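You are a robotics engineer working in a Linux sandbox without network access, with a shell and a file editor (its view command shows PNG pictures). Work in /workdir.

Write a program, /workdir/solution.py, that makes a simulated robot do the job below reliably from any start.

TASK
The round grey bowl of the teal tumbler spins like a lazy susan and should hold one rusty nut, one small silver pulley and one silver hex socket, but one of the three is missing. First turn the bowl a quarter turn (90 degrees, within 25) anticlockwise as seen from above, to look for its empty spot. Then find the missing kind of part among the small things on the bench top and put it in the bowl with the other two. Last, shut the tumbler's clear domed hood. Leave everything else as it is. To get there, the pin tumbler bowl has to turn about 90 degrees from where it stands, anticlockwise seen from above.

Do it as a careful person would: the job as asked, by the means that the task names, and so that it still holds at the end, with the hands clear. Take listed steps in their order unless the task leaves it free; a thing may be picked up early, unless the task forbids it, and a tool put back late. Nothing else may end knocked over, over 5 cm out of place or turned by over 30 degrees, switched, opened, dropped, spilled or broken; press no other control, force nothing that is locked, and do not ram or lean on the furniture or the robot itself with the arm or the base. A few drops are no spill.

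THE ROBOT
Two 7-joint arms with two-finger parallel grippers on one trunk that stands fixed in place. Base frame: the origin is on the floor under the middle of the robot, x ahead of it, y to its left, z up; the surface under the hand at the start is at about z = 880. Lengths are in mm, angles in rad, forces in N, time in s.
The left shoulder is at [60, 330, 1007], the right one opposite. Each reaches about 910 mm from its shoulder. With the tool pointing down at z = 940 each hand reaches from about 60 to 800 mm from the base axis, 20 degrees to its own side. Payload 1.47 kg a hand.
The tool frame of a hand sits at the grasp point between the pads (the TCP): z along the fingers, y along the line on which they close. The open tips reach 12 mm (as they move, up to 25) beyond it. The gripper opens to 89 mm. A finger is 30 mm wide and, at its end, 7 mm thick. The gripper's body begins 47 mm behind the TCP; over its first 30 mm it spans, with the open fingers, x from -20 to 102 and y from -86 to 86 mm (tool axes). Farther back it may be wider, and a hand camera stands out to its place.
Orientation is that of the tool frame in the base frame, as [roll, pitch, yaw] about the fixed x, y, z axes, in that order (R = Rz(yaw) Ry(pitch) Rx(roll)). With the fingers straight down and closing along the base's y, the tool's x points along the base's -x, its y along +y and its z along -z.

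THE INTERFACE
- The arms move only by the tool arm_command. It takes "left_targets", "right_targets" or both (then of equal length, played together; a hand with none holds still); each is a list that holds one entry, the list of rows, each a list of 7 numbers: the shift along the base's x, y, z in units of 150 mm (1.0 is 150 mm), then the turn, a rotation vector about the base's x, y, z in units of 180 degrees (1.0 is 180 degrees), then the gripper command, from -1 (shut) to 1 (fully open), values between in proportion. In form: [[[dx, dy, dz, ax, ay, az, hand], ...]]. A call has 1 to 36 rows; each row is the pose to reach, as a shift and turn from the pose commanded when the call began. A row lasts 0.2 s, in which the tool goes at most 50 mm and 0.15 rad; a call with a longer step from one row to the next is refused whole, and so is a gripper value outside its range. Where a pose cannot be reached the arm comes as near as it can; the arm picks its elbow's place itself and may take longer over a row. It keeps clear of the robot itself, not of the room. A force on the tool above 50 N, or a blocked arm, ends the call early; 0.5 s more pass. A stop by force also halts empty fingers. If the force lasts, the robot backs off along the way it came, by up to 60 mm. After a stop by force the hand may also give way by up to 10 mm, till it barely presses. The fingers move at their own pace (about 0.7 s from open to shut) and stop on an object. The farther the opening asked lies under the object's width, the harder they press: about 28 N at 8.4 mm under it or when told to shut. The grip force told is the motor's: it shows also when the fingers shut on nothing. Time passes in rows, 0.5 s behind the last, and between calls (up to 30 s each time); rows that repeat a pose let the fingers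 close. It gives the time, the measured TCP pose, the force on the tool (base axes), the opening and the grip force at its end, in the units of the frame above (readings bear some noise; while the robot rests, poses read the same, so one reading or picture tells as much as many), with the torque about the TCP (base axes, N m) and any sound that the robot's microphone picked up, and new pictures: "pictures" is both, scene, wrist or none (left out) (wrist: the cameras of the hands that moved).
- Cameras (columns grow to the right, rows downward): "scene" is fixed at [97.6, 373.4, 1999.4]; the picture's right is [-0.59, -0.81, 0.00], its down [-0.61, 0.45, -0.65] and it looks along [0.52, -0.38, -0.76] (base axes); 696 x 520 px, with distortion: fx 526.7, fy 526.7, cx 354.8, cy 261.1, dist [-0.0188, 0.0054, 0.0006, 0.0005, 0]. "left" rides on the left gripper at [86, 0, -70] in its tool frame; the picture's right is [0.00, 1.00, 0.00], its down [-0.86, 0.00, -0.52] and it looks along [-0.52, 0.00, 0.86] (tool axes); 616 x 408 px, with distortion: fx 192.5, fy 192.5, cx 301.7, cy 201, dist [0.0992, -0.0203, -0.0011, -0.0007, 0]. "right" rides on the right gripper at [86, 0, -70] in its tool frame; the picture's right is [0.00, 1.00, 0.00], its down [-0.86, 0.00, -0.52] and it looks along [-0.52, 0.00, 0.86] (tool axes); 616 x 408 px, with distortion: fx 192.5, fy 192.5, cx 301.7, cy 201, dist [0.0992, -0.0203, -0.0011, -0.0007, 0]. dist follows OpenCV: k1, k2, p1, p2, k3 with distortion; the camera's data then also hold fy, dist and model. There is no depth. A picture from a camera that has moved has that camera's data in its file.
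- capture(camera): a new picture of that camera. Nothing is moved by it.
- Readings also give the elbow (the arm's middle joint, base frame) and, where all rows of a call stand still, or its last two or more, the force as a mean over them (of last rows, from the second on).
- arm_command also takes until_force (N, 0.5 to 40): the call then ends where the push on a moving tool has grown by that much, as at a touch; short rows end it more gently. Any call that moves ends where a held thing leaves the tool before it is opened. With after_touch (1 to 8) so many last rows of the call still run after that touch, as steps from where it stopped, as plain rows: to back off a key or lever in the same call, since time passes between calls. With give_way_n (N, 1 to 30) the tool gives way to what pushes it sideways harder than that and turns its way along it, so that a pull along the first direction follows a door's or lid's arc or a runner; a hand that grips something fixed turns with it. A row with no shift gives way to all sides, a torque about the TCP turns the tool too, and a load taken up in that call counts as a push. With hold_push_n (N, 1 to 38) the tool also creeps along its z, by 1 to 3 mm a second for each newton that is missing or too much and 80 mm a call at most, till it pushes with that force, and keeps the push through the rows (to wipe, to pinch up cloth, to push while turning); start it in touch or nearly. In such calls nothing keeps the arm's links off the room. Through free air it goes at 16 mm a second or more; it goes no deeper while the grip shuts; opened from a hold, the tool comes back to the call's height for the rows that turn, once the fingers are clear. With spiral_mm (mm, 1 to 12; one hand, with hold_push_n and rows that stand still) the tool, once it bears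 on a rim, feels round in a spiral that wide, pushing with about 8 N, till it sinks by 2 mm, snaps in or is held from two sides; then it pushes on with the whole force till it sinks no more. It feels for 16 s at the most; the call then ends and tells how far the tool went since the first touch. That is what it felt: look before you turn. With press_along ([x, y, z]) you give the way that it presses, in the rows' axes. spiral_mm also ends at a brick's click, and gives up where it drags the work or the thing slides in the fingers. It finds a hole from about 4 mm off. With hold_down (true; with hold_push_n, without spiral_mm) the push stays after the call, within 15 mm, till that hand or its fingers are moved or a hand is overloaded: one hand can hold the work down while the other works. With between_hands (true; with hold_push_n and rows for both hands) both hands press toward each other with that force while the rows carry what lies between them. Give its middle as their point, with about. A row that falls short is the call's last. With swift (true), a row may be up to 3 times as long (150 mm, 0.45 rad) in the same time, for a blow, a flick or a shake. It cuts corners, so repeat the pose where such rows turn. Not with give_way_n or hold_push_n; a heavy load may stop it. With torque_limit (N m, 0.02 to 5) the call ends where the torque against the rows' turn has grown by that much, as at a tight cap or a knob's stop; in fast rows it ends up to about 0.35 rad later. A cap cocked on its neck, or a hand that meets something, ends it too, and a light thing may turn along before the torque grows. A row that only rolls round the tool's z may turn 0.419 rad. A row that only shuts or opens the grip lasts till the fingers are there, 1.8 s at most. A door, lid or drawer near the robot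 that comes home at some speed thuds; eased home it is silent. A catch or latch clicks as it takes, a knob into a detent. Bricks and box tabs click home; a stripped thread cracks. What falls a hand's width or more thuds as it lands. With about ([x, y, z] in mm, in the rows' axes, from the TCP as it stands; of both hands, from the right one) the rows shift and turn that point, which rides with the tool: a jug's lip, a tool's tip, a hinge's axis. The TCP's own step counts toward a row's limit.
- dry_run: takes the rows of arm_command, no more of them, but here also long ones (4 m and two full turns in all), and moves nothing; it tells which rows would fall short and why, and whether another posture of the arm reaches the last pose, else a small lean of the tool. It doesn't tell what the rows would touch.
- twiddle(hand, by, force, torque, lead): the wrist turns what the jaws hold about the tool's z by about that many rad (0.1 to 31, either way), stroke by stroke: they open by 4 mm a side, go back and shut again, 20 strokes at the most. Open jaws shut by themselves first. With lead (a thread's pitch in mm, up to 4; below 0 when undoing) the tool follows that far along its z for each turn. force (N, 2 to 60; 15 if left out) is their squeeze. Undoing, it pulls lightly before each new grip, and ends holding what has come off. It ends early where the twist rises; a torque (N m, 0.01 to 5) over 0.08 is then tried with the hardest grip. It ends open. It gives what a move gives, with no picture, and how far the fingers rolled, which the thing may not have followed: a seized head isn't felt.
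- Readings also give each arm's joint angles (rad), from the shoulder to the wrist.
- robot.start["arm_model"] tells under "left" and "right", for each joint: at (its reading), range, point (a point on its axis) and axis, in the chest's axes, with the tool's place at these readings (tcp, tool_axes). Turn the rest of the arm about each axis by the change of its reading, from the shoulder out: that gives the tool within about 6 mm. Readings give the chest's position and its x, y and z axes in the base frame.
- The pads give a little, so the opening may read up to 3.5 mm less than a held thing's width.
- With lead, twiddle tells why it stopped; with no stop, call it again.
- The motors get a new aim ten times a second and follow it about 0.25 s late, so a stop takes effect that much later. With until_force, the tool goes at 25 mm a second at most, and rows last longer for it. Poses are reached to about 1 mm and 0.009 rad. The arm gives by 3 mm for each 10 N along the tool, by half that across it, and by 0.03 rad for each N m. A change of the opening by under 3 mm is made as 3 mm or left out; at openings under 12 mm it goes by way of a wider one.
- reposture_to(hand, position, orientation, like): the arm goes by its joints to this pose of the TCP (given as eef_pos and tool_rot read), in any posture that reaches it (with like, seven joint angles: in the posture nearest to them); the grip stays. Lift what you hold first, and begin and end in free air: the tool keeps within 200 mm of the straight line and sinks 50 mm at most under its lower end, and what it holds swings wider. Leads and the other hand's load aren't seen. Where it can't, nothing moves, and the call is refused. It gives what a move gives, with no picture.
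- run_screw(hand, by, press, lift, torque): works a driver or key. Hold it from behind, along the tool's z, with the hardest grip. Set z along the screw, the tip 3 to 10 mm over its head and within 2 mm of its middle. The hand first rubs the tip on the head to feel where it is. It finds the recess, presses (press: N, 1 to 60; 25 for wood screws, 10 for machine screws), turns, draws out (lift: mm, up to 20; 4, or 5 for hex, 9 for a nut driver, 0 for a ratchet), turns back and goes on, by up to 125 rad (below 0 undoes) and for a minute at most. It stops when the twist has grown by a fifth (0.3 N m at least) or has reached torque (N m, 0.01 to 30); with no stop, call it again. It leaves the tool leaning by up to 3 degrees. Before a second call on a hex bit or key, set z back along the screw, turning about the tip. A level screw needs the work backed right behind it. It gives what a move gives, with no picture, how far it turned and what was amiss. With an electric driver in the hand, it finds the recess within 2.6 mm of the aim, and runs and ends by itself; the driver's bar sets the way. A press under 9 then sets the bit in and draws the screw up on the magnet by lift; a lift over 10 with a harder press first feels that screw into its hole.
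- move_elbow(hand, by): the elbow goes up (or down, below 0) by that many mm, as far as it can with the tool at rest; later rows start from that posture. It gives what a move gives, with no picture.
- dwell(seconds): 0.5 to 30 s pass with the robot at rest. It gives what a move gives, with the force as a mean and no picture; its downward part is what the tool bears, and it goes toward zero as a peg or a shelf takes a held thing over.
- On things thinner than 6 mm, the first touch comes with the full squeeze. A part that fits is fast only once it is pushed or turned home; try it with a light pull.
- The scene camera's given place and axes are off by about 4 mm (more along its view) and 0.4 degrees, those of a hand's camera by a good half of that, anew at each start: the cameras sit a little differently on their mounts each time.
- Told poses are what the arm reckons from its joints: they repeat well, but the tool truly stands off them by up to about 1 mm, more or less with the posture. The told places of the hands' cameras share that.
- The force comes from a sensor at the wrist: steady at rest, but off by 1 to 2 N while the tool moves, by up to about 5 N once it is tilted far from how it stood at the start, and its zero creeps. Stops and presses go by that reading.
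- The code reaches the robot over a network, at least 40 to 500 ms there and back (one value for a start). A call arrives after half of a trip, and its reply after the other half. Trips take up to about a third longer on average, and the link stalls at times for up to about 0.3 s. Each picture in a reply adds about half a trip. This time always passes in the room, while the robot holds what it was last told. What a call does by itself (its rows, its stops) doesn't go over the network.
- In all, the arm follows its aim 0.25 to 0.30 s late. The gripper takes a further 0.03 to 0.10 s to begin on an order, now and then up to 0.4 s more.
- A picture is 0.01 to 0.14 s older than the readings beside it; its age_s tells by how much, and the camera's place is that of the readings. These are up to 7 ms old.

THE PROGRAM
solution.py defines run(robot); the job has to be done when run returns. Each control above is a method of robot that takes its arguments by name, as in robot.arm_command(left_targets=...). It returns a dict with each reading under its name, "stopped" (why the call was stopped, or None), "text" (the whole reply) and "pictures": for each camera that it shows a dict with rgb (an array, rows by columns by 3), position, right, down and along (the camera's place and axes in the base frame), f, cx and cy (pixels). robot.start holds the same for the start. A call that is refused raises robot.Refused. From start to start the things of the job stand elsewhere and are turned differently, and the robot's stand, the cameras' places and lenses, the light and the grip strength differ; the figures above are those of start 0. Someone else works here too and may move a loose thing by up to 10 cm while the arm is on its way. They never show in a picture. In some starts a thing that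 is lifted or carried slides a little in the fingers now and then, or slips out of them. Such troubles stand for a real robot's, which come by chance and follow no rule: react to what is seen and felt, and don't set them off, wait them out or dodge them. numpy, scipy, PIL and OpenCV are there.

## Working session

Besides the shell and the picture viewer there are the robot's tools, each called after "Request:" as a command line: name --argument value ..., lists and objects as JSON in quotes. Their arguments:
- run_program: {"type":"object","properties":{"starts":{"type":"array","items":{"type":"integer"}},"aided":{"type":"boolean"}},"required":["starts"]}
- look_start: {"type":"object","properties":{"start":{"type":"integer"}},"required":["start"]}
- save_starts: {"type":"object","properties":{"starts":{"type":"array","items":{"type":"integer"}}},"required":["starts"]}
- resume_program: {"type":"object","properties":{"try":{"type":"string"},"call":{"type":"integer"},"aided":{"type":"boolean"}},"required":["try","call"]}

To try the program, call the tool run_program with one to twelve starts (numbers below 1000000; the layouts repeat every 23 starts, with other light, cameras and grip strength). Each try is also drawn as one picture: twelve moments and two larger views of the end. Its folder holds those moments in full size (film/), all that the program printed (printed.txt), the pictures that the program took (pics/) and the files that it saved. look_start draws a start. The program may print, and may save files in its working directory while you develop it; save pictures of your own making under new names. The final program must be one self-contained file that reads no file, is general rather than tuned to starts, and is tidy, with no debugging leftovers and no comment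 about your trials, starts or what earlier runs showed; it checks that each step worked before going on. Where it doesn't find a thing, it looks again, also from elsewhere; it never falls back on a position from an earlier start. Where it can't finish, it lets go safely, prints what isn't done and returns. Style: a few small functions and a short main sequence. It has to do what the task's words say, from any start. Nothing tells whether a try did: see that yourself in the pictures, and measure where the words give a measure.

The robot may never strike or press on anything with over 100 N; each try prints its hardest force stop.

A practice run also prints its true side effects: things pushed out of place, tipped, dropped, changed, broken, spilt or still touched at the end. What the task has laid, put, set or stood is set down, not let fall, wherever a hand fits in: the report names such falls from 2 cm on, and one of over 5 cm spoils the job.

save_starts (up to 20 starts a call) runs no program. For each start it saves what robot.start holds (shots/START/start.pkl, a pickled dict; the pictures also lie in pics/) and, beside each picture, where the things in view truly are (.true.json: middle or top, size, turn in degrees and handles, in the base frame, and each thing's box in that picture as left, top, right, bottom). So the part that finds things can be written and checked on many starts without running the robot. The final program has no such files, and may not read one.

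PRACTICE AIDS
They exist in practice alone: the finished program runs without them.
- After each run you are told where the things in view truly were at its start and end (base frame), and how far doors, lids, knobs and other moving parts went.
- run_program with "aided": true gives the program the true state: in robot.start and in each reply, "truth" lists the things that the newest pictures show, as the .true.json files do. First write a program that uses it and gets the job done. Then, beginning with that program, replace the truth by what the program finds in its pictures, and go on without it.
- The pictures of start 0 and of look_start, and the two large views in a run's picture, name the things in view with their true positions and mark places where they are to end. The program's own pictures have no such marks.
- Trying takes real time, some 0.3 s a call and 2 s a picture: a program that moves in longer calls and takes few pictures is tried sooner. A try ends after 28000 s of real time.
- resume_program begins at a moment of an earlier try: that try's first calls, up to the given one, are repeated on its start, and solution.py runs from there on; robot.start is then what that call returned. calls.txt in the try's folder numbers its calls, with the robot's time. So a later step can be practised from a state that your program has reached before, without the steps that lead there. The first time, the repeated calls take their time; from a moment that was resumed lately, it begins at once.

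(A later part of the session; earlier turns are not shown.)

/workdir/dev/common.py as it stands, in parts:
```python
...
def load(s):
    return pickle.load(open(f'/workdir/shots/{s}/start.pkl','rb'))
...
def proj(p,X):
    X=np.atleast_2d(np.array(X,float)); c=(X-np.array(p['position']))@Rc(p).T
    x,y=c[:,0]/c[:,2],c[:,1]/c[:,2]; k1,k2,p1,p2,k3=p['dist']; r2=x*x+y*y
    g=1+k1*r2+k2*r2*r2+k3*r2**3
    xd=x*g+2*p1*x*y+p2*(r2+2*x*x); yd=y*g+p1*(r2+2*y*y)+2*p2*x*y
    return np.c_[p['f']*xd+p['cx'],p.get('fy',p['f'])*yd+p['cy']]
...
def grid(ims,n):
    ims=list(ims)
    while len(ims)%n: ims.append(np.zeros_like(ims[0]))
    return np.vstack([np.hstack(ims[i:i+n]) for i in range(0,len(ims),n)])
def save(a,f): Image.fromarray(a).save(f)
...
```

View /workdir/dev/a.png

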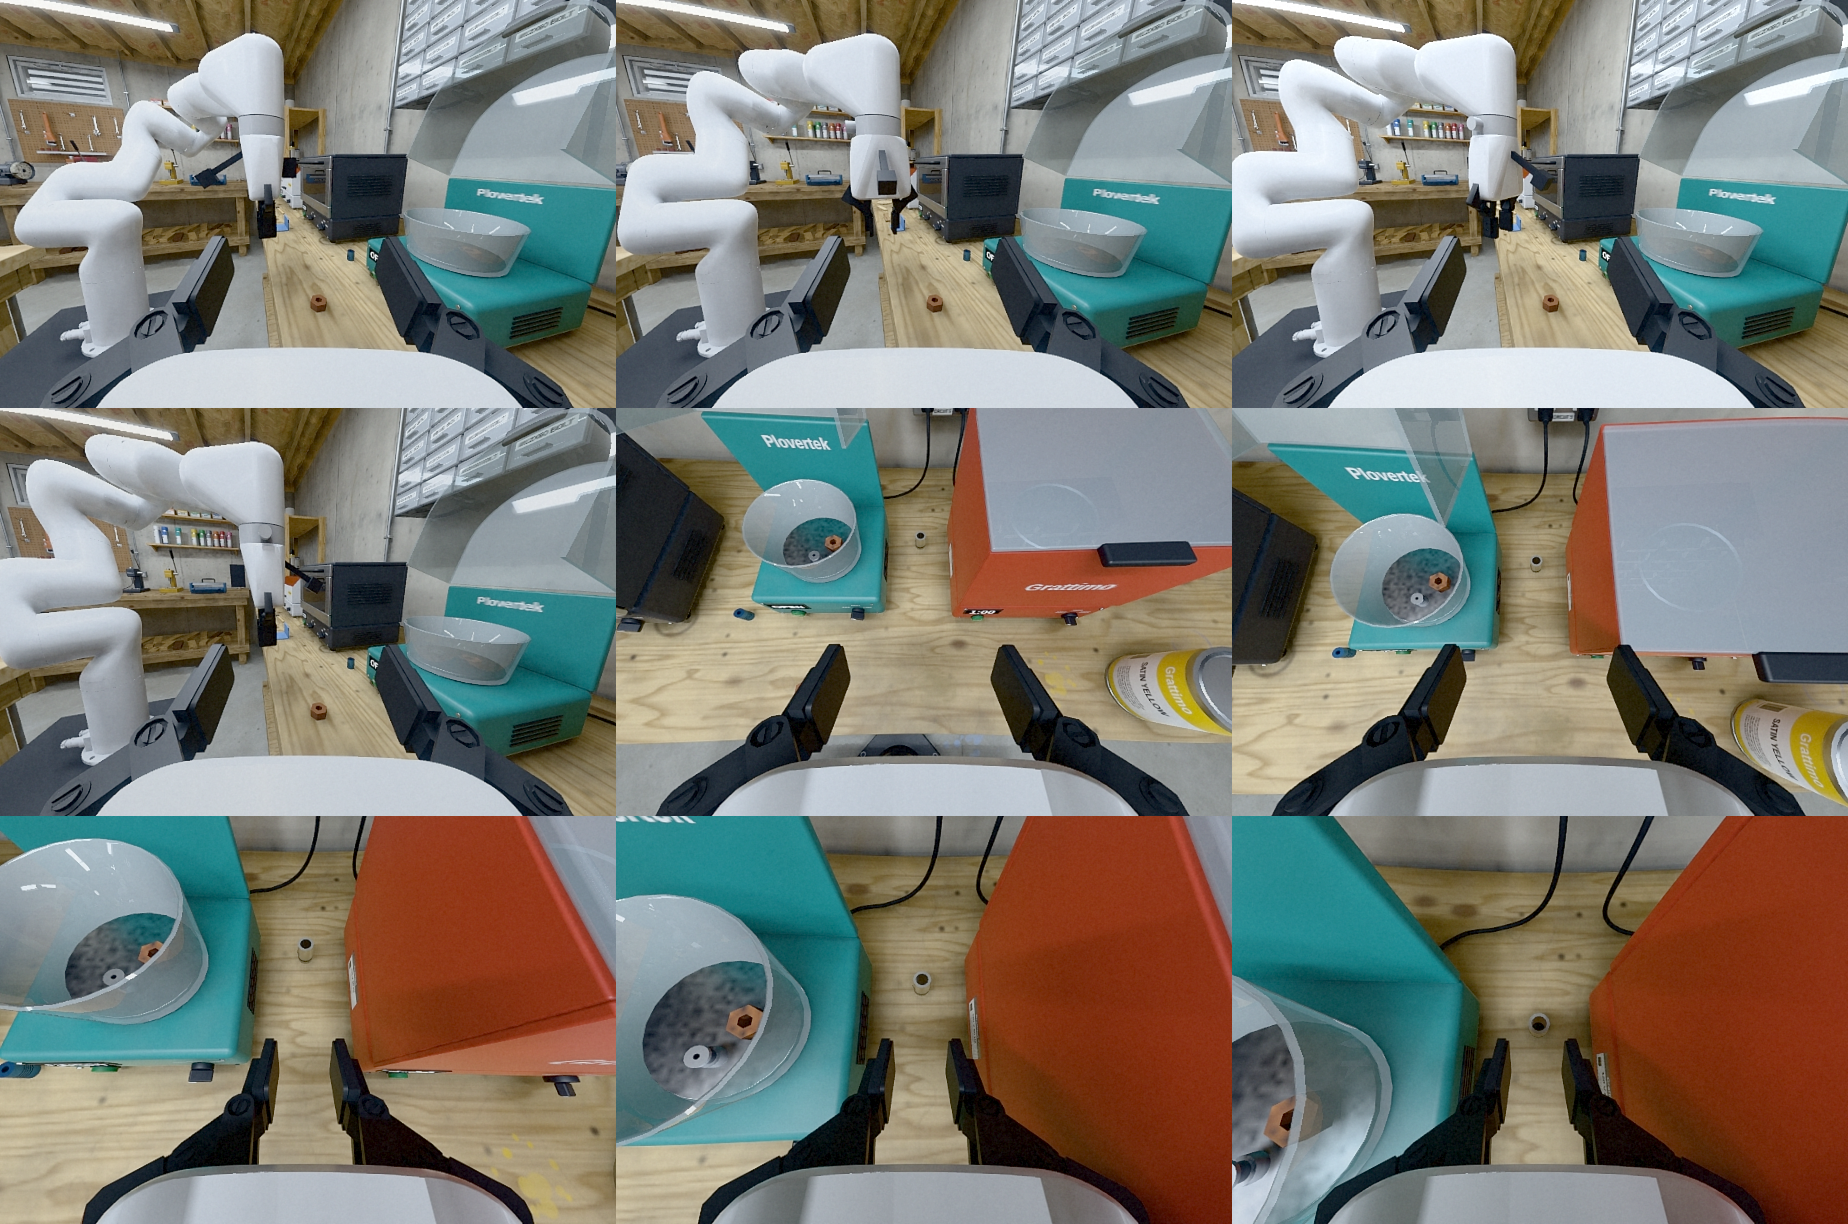

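```bash
cd /workdir
cat > dev/clear.py <<'EOF'
import numpy as np
from scipy.spatial.transform import Rotation
def tool_axes(heading, tilt, roll=0):
    return Rotation.from_euler("ZXYZ", [heading, roll, 180 - tilt, 180], degrees=True)
def hand_points(w):
    K = 53.5 + 0.4 * w
    rings = [(25, -15, 15, w/2+7), (13,-15,15,w/2+12), (-18,-15,15,w/2+12), (-43,-7,7,K), (-50,-7,7,K), (-68,-7,7,52)]
    body = [(-47,-20,26,45),(-55,-21,27,50),(-100,-28,30,50),(-145,-33,33,43)]
    box = [(-82,-57,-33,20),(-120,-57,-33,20)]
    cam = [(-62,92,94,14),(-77,71,107,14),(-96,84,86,14),(-130,28,40,6)]
    P=[]
    for part in (rings,body,box,cam):
        for a,b in zip(part,part[1:]):
            for z,x0,x1,y in np.linspace(a,b,int(abs(a[0]-b[0])/6)+2):
                for x in np.linspace(x0,x1,4):
                    P+= [(x,y,z),(x,-y,z)]
                if part is not rings:
                    for yy in (-y/2,0,y/2): P+=[(x0,yy,z),(x1,yy,z)]
    for z in np.arange(-150,-295,-12):
        for a in np.arange(0,6.28,0.4): P.append((44*np.cos(a),44*np.sin(a),z))
    return np.array(P,float)
def box(P,lo,hi):
    q=np.maximum(np.array(lo)-P,P-np.array(hi))
    return np.linalg.norm(np.maximum(q,0),axis=-1)+np.minimum(q.max(-1),0)
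def world(P):
    d=dict(base=box(P,(-104,-110,880),(116,110,970)),back=box(P,(102,-110,880),(116,110,1101)),shaker=box(P,(-114,-510,880),(126,-250,1128)),
      dial=box(P,(-131,-78,908),(-104,-46,940)),can=box(P,(-293,-634,880),(-185,-526,1002)),oven=box(P,(-130,262,880),(150,620,1175)))
    r=np.hypot(P[...,0],P[...,1]); z=P[...,2]
    d['bowl']=np.hypot(np.maximum(np.abs(r-(81-(1040-np.minimum(z,1040))*0.176))-2,0),np.maximum(z-1040,0))
    H=Rotation.from_euler('y',-110,degrees=True).apply((P-[106,0,1101]).reshape(-1,3)).reshape(P.shape)
    rr=np.hypot(np.minimum(H[...,0]+102,0),H[...,1])
    d['hood']=np.linalg.norm([np.maximum(np.abs(rr-108)-2,0),np.maximum(np.abs(H[...,2]+66)-66,0),np.maximum(H[...,0],0)],axis=0)
    return d
def reach(p,R,sh):
    a=R.apply([0,0,1]); f=p-247*a-sh; al=f@a
    return 648-np.hypot(al,np.sqrt(max(f@f-al*al,0))-76)
if __name__=='__main__':
    L={0:(614,130,-33,-157),5:(614,80,-4,-166),15:(614,130,-74,-189),20:(714,80,78,-185),22:(664,30,-91,-209),12:(664,80,-110,-199),16:(614,130,-111,-183),9:(664,180,-168,-368),11:(714,130,-206,-53),7:(714,80,-185,-91),18:(664,80,-180,-107)}
    H=hand_points(35)
    for s,(bx,by,x,y) in L.items():
        res=[]
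        for roll in (0,-8,8):
          for h in range(-60,150,5):
            for t in range(0,65,5):
                R=tool_axes(h,t,roll)
                p=np.array([x,y,902.])-R.apply([0,0,15])
                m=reach(p+[bx,by,0],R,np.array([60,-330,1007]))
                if m<8: continue
                d=world(R.apply(H)+p); k=min(d,key=lambda k:d[k].min())
                res.append((round(float(d[k].min()),1),h,t,roll,k,round(m)))
        res.sort(reverse=True)
        print(s,'all',res[0],'| roll0',[r for r in res if r[3]==0][0],'| tilt>=35',[r for r in res if r[3]==0 and 45>=r[2]>=35][0])
    for bx,by in ((614,130),(714,130),(664,180),(714,80)):
      for name,sh in (('R',-330),('L',330)):
        for t in (15,25,30,35,40,45):
            res=[]
            for h in range(-60,70,5):
                R=tool_axes(h,t); p=np.array([-14,14,976+22.])-R.apply([0,0,15])
                m=reach(p+[bx,by,0],R,np.array([60,sh,1007]))
                d=world(R.apply(H)+p); d.pop('base'); k=min(d,key=lambda k:d[k].min())
                if m>8: res.append((round(float(d[k].min()),1),h,k,round(m)))
            print((bx,by),name,t,max(res) if res else None,end='; ')
        print()
EOF
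python dev/clear.py
```

```text
Traceback (most recent call last):
  File "/workdir/dev/clear.py", line 45, in <module>
    R=tool_axes(h,t,roll)
  File "/workdir/dev/clear.py", line 4, in tool_axes
    return Rotation.from_euler("ZXYZ", [heading, roll, 180 - tilt, 180], degrees=True)
           ~~~~~~~~~~~~~~~~~~~^^^^^^^^^^^^^^^^^^^^^^^^^^^^^^^^^^^^^^^^^^^^^^^^^^^^^^^^
  File "scipy/spatial/transform/_rotation.pyx", line 1413, in scipy.spatial.transform._rotation.Rotation.from_euler
ValueError: Expected axis specification to be a non-empty string of upto 3 characters, got ZXYZ
```

```bash
cd /workdir; sed -i 's|return Rotation.from_euler("ZXYZ", \[heading, roll, 180 - tilt, 180\], degrees=True)|return Rotation.from_euler("ZXY", [heading, roll, 180 - tilt], degrees=True)*Rotation.from_euler("z",180,degrees=True)|' dev/clear.py; time python dev/clear.py
```

```text
0 all (14.0, 110, 5, -8, 'base', 140) | roll0 (12.3, 115, 10, 0, 'shaker', 102) | tilt>=35 (1.1, 25, 45, 0, 'base', 283)
5 all (11.4, 130, 15, 8, 'base', 44) | roll0 (11.1, 125, 5, 0, 'base', 95) | tilt>=35 (0.1, 15, 45, 0, 'base', 282)
15 all (14.5, 135, 0, 8, 'shaker', 111) | roll0 (8.3, -5, 60, 0, 'shaker', 326) | tilt>=35 (5.1, -10, 45, 0, 'base', 288)
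20 all (6.9, -30, 25, 8, 'base', 41) | roll0 (2.3, -15, 20, 0, 'base', 18) | tilt>=35 (1.1, -10, 35, 0, 'base', 74)
22 all (13.4, -20, 60, -8, 'shaker', 325) | roll0 (11.8, -25, 60, 0, 'shaker', 323) | tilt>=35 (10.9, -30, 45, 0, 'shaker', 287)
12 all (23.4, -20, 60, -8, 'shaker', 301) | roll0 (21.5, 0, 60, 0, 'shaker', 361) | tilt>=35 (20.8, -5, 45, 0, 'shaker', 325)
16 all (37.1, -5, 60, 0, 'shaker', 347) | roll0 (37.1, -5, 60, 0, 'shaker', 347) | tilt>=35 (33.0, -5, 45, 0, 'shaker', 322)
9 all (37.8, 0, 60, 8, 'shaker', 448) | roll0 (37.8, 0, 60, 0, 'shaker', 445) | tilt>=35 (36.3, 0, 45, 0, 'shaker', 416)
11 all (59.2, -5, 60, -8, 'dial', 223) | roll0 (59.0, -5, 60, 0, 'dial', 238) | tilt>=35 (57.5, -5, 45, 0, 'dial', 217)
7 all (45.0, 15, 60, -8, 'dial', 331) | roll0 (44.7, 15, 60, 0, 'dial', 336) | tilt>=35 (43.3, 15, 45, 0, 'dial', 308)
18 all (47.3, 30, 60, 0, 'dial', 388) | roll0 (47.3, 30, 60, 0, 'dial', 388) | tilt>=35 (46.0, 30, 45, 0, 'dial', 364)
(614, 130) R 15 (6.6, 65, 'bowl', 23); (614, 130) R 25 (2.4, 65, 'bowl', 64); (614, 130) R 30 (1.2, 60, 'bowl', 89); (614, 130) R 35 (0.0, 65, 'bowl', 103); (614, 130) R 40 (0.0, 65, 'bowl', 121); (614, 130) R 45 (0.0, 65, 'bowl', 137); 
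(614, 130) L 15 (9.2, -45, 'bowl', 156); (614, 130) L 25 (2.6, -45, 'bowl', 198); (614, 130) L 30 (1.2, 60, 'bowl', 117); (614, 130) L 35 (0.0, 65, 'bowl', 107); (614, 130) L 40 (0.0, 65, 'bowl', 109); (614, 130) L 45 (0.0, 65, 'bowl', 111); 
(714, 130) R 15 None; (714, 130) R 25 None; (714, 130) R 30 (1.2, 60, 'bowl', 11); (714, 130) R 35 (0.0, 65, 'bowl', 23); (714, 130) R 40 (0.0, 65, 'bowl', 40); (714, 130) R 45 (0.0, 65, 'bowl', 55); 
(714, 130) L 15 (9.2, -45, 'bowl', 68); (714, 130) L 25 (2.6, -45, 'bowl', 108); (714, 130) L 30 (1.2, 60, 'bowl', 38); (714, 130) L 35 (0.0, 65, 'bowl', 29); (714, 130) L 40 (0.0, 65, 'bowl', 32); (714, 130) L 45 (0.0, 65, 'bowl', 34); 
(664, 180) R 15 None; (664, 180) R 25 None; (664, 180) R 30 (1.2, 60, 'bowl', 22); (664, 180) R 35 (0.0, 65, 'bowl', 36); (664, 180) R 40 (0.0, 65, 'bowl', 53); (664, 180) R 45 (0.0, 65, 'bowl', 69); 
(664, 180) L 15 (9.2, -45, 'bowl', 121); (664, 180) L 25 (2.6, -45, 'bowl', 160); (664, 180) L 30 (1.2, 60, 'bowl', 101); (664, 180) L 35 (0.0, 65, 'bowl', 93); (664, 180) L 40 (0.0, 65, 'bowl', 97); (664, 180) L 45 (0.0, 65, 'bowl', 100); 
(714, 80) R 15 None; (714, 80) R 25 (2.4, 65, 'bowl', 11); (714, 80) R 30 (1.2, 60, 'bowl', 35); (714, 80) R 35 (0.0, 65, 'bowl', 46); (714, 80) R 40 (0.0, 65, 'bowl', 62); (714, 80) R 45 (0.0, 65, 'bowl', 77); 
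(714, 80) L 15 (9.2, -45, 'bowl', 56); (714, 80) L 25 (2.6, -45, 'bowl', 97); (714, 80) L 30 (1.2, 60, 'bowl', 14); (714, 80) L 35 (0.0, 60, 'bowl', 17); (714, 80) L 40 (0.0, 60, 'bowl', 20); (714, 80) L 45 (0.0, 60, 'bowl', 23); 
real	0m4.381s
user	0m4.556s
sys	0m0.016s
```

```bash
cd /workdir; cat >> dev/common.py <<'EOF'
from scipy.spatial.transform import Rotation
def fk(m,q,chest=np.array([0,0,1006.9])):
    """joint points, axes, tcp, tool axes (columns)"""
    R=np.eye(3); t=np.zeros(3); P=[];A=[]
    for p,a,q0,qq in zip(m['point'],m['axis'],m['at'],q):
        p=R@np.array(p)+t; a=R@np.array(a); a/=np.linalg.norm(a); P.append(p+chest);A.append(a)
        S=Rotation.from_rotvec(a*(qq-q0)).as_matrix(); R=S@R; t=S@(t-p)+p
    return np.array(P),np.array(A),R@np.array(m['tcp'])+t+chest,R@np.array(m['tool_axes']).T
EOF
python - <<'EOF'
import sys; sys.path.insert(0,'dev')
from common import *
# views of the wrist in the wrist's own frame: u = wrist centre -> tool axis, a = tool axis, n = joint 6 axis
def planeview(p,O,e1,e2,half=200,res=0.8):
    g=np.arange(-half,half,res); U,V=np.meshgrid(g,g)
    uv=proj(p,O+U.ravel()[:,None]*e1+V.ravel()[:,None]*e2).reshape(*U.shape,2).astype(np.float32)
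    im=cv2.remap(p['rgb'],uv[...,0],uv[...,1],cv2.INTER_CUBIC); n=len(g)
    for k in range(0,n,50): im[k,::3]=(255,0,0); im[::3,k]=(255,0,0)
    im[n//2]=(0,255,0); im[:,n//2]=(0,255,0); return im
c=[]
for s in range(23):
    d=load(s)
    for side in('left','right'):
        P,A,tcp,T=fk(d['arm_model'][side],d[side+'_joint angles']); p=d['pictures']['scene']
        W=P[5]; n=A[5]; a=T[:,2]; u=tcp-W; u-=a*(u@a); u/=np.linalg.norm(u); f=W-P[3]; 
        uv=proj(p,W)[0]
        if not(60<uv[0]<640 and 60<uv[1]<470): continue
        v=W-p['position']; v/=np.linalg.norm(v); c.append((s,side,abs(v@n),abs(v@a),abs(v@u),p,W,n,a,u,A[4]))
ims=[]
for side in('left','right'):
    cc=[x for x in c if x[1]==side]
    x=max(cc,key=lambda x:x[2]); print(x[:5]); ims.append(planeview(x[5],x[6],x[9],x[8]))
    x=min(cc,key=lambda x:x[2]); print(x[:5]); v=x[6]-x[5]['position']; e=np.cross(v,x[7]); e/=np.linalg.norm(e); ims.append(planeview(x[5],x[6],x[7],e))
    x=max(cc,key=lambda x:x[3]); print(x[:5]); ims.append(planeview(x[5],x[6],x[7],x[9]))
    print(side,'n',x[7],'a x u',np.cross(x[8],x[9]))
save(grid(ims,3),'dev/a.png')
d=load(0)
for side in('left','right'):
    P,A,tcp,T=fk(d['arm_model'][side],np.zeros(7)); print(side,P.round(0).tolist(),A.round(1).tolist(),tcp.round(0),T.round(1).tolist())
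EOF
```

```text
(13, 'left', np.float64(0.8482740771842092), np.float64(0.3051864740294418), np.float64(0.4319494340458179))
(9, 'left', np.float64(0.16807092704671414), np.float64(0.8355185537383871), np.float64(0.5232805178646814))
(9, 'left', np.float64(0.16807092704671414), np.float64(0.8355185537383871), np.float64(0.5232805178646814))
left n [7.21760825e-01 6.92142253e-01 6.42336484e-04] a x u [-7.22427565e-01 -6.91446907e-01 -6.62553573e-04]
(17, 'right', np.float64(0.9240895831484383), np.float64(0.3752429136887621), np.float64(0.07228819526266396))
(4, 'right', np.float64(0.0018844100372279948), np.float64(0.9450859845490528), np.float64(0.3268053232988041))
(4, 'right', np.float64(0.0018844100372279948), np.float64(0.9450859845490528), np.float64(0.3268053232988041))
right n [-4.80352796e-01  8.77075212e-01  5.14164228e-04] a x u [ 4.80134980e-01 -8.77197964e-01 -4.82476609e-04]
left [[60.0, 330.0, 1007.0], [60.0, 330.0, 1007.0], [60.0, 330.0, 1300.0], [112.0, 330.0, 1300.0], [35.0, 330.0, 1642.0], [35.0, 330.0, 1642.0], [-41.0, 330.0, 1739.0]] [[0.0, 0.0, -1.0], [-0.0, 1.0, 0.0], [0.0, 0.0, -1.0], [0.0, 1.0, -0.0], [-0.0, -0.0, -1.0], [-0.0, 1.0, 0.0], [-0.0, 0.0, -1.0]] [ -41.  330. 1889.] [[-1.0, 0.0, 0.0], [-0.0, -1.0, -0.0], [0.0, -0.0, 1.0]]
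right [[60.0, -330.0, 1007.0], [60.0, -330.0, 1007.0], [60.0, -330.0, 1300.0], [113.0, -330.0, 1300.0], [35.0, -330.0, 1642.0], [35.0, -330.0, 1642.0], [-41.0, -330.0, 1739.0]] [[0.0, 0.0, 1.0], [0.0, 1.0, 0.0], [-0.0, -0.0, 1.0], [0.0, 1.0, 0.0], [-0.0, -0.0, 1.0], [0.0, 1.0, -0.0], [-0.0, 0.0, 1.0]] [ -41. -330. 1889.] [[-1.0, -0.0, -0.0], [0.0, -1.0, 0.0], [-0.0, 0.0, 1.0]]
```

View /workdir/dev/a.png

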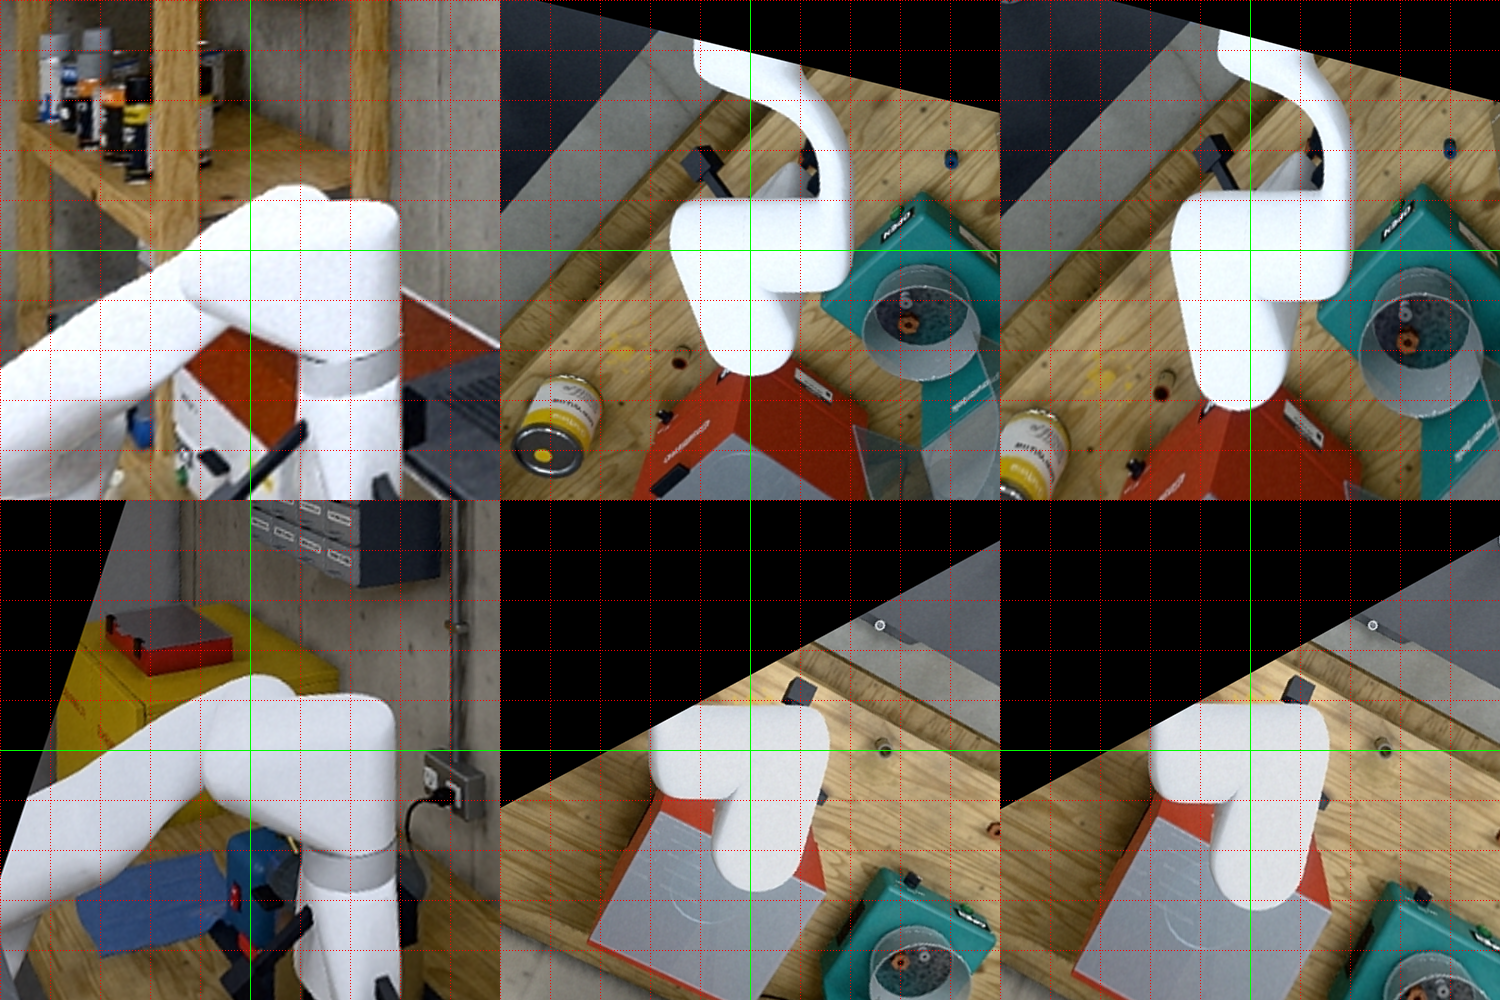

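```bash
cd /workdir
cat > dev/clear2.py <<'EOF'
import numpy as np, sys
sys.path.insert(0,'/workdir/dev')
from clear import *
def hand_balls(w):
    g,k=w/2,46.5+0.4*w
    rods=[((-11,g+4,21),(-11,g+8,-16),4),((11,g+4,21),(11,g+8,-16),4),((0,g+7,-22),(0,k,-46),7.5),
      ((-8,38,-59),(-21,31,-145),12),((14,38,-59),(21,31,-145),12),((3,0,-70),(0,0,-120),24),((-45,10,-92),(-45,10,-110),14),
      ((89,0,-79),(89,0,-79),21),((80,0,-88),(30,0,-128),7),((0,40,-160),(0,52,-160),10),((0,0,-180),(0,0,-250),40)]
    B=[]
    for a,b,r in rods:
        for p in np.linspace(a,b,int(np.linalg.norm(np.subtract(a,b))/r)+1+(a!=b)):
            B+=[(*p,r),(p[0],-p[1],p[2],r)]
    return np.unique(np.array(B),axis=0)
ang=np.arange(0,6.28,np.pi/4)
def wrist_balls(p,R,sh,sw=20):
    a=R.apply([0,0,1]); F=p-247*a; u=sh-F; u-=a*(u@a); u/=np.linalg.norm(u); out=[]
    for s in (-sw,sw):
        v=Rotation.from_rotvec(a*np.radians(s)).apply(u); W=F+76*v; n=np.cross(v,a)*np.sign(-sh[1])*-1
        f=(sh-W)/np.linalg.norm(sh-W)
        ring=30*(np.outer(np.cos(ang),a)+np.outer(np.sin(ang),v))
        for c in (W-52*n,W+10*n,W+70*n,W+70*n+50*f): out.append(np.c_[c+ring,np.full(8,10)])
        out.append([[*(F+38*v+25*a),38]])
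    return np.vstack(out)
if __name__=='__main__':
    R=tool_axes(0,0); sh=np.array([60,-330,1007.]); print('outer side check', wrist_balls(np.array([500,-330,900.]),R,sh,0)[16:24,1].mean())
    L={0:(614,130,-33,-157),5:(614,80,-4,-166),15:(614,130,-74,-189),20:(714,80,78,-185),22:(664,30,-91,-209),12:(664,80,-110,-199),'a':(614,130,30,-180),'b':(714,130,0,-200),'c':(664,130,-50,-215),'d':(664,130,-50,-140)}
    H=hand_balls(33); print(len(H))
    for s,(bx,by,x,y) in L.items():
        res=[]; sh=np.array([60-bx,-330-by,1007.])
        for zg in (902,908):
         for roll in (0,-6,6,-12,12):
          for h in range(-90,150,6):
            for t in range(0,65,6):
                R=tool_axes(h,t,roll)
                p=np.array([x,y,zg])-R.apply([0,0,15])
                m=reach(p,R,sh)
                if m<10: continue
                Bl=np.vstack([np.c_[R.apply(H[:,:3])+p,H[:,3]],wrist_balls(p,R,sh)])
                d=world(Bl[:,:3]); d['bench']=Bl[:,2]-870; d={k:v-Bl[:,3] for k,v in d.items()}; k=min(d,key=lambda k:d[k].min())
                res.append((round(float(d[k].min()),1),h,t,roll,zg,k,int(d[k].argmin()),round(m)))
        res.sort(reverse=True)
        print(s,(x,y))
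        for zg in (902,908):
            print('   ',[[r for r in res if abs(r[3])==ro and r[4]==zg][0] for ro in (0,6,12)])
EOF
time python dev/clear2.py
```

```text
outer side check -260.0
125
0 (-33, -157)
    [(5.8, 24, 60, 0, 902, 'shaker', 15, 307), (4.2, 24, 60, -6, 902, 'base', 46, 307), (8.3, 42, 30, -12, 902, 'base', 46, 240)]
    [(5.8, 24, 60, 0, 908, 'shaker', 15, 308), (5.6, -66, 12, 6, 908, 'shaker', 124, 117), (8.3, 42, 30, -12, 908, 'base', 46, 239)]
5 (-4, -166)
    [(1.3, 18, 60, 0, 902, 'shaker', 11, 308), (5.3, 18, 60, -6, 902, 'base', 46, 308), (4.0, 30, 36, -12, 902, 'shaker', 67, 260)]
    [(2.0, 138, 0, 0, 908, 'shaker', 125, 98), (5.3, 18, 60, -6, 908, 'base', 46, 308), (4.0, 30, 36, -12, 908, 'shaker', 67, 259)]
15 (-74, -189)
    [(12.0, -6, 60, 0, 902, 'shaker', 68, 323), (12.1, -6, 60, -6, 902, 'base', 46, 315), (12.2, -18, 42, 12, 902, 'bench', 31, 296)]
    [(12.0, -6, 60, 0, 908, 'shaker', 68, 323), (12.1, -6, 60, -6, 908, 'base', 46, 315), (12.9, -12, 54, 12, 908, 'base', 46, 322)]
20 (78, -185)
    [(-1.2, -12, 54, 0, 902, 'base', 46, 117), (0.5, -30, 36, 6, 902, 'shaker', 127, 60), (0.3, -18, 60, 12, 902, 'base', 6, 128)]
    [(-1.2, -12, 54, 0, 908, 'base', 46, 116), (0.6, -30, 36, 6, 908, 'shaker', 127, 59), (1.3, -18, 60, 12, 908, 'base', 6, 128)]
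22 (-91, -209)
    [(14.7, -12, 60, 0, 902, 'shaker', 84, 355), (14.1, -18, 42, -6, 902, 'bench', 30, 295), (13.3, -24, 30, -12, 902, 'bench', 30, 229)]
    [(14.7, -12, 60, 0, 908, 'shaker', 84, 355), (15.5, -12, 60, -6, 908, 'shaker', 84, 348), (15.5, -12, 48, -12, 908, 'shaker', 31, 313)]
12 (-110, -199)
    [(17.3, -6, 30, 0, 902, 'bench', 30, 278), (16.0, -6, 24, -6, 902, 'bench', 30, 243), (14.0, -6, 24, -12, 902, 'bench', 30, 229)]
    [(22.7, -6, 36, 0, 908, 'bench', 30, 297), (21.2, -6, 30, -6, 908, 'bench', 30, 264), (19.3, -6, 30, -12, 908, 'bench', 30, 250)]
a (30, -180)
    [(2.8, 0, 60, 0, 902, 'base', 46, 248), (3.6, -30, 0, -6, 902, 'hood', 181, 32), (4.3, 12, 48, -12, 902, 'shaker', 69, 232)]
    [(4.2, -30, 6, 0, 908, 'shaker', 125, 70), (6.1, -42, 24, 6, 908, 'base', 46, 117), (4.3, 12, 48, -12, 908, 'shaker', 69, 232)]
b (0, -200)
    [(11.0, -36, 30, 0, 902, 'shaker', 126, 69), (13.4, -36, 24, -6, 902, 'base', 2, 35), (7.8, -24, 24, -12, 902, 'bowl', 48, 37)]
    [(11.3, -36, 30, 0, 908, 'shaker', 124, 68), (13.8, -36, 24, -6, 908, 'shaker', 69, 33), (8.5, -24, 24, -12, 908, 'base', 46, 36)]
c (-50, -215)
    [(7.6, -42, 42, 0, 902, 'shaker', 84, 159), (8.6, -30, 60, -6, 902, 'shaker', 84, 203), (7.7, -42, 54, 12, 902, 'shaker', 84, 199)]
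    [(7.6, -42, 42, 0, 908, 'shaker', 84, 158), (8.6, -30, 60, -6, 908, 'shaker', 84, 203), (7.8, -42, 30, -12, 908, 'shaker', 84, 98)]
d (-50, -140)
    [(3.1, 36, 60, 0, 902, 'base', 83, 270), (3.6, 30, 60, 6, 902, 'base', 83, 271), (4.6, 24, 60, 12, 902, 'base', 49, 271)]
    [(4.0, -72, 0, 0, 908, 'base', 44, 61), (6.2, -84, 6, 6, 908, 'base', 44, 75), (7.9, -84, 6, 12, 908, 'base', 45, 100)]
real	0m16.835s
user	0m16.960s
sys	0m0.049s
```

```bash
cd /workdir && ls && ls dev runs
```

```text
dev
pics
runs
shots
solution.py
start0
dev:
a.png
b.png
base.py
clear.py
clear2.py
common.py
e1.py
e2.py
e3.py
scene0.png
scene1.png
scene2.png
scene3.png
tri.py

runs:
003_start2
004_start2
005_start20
```

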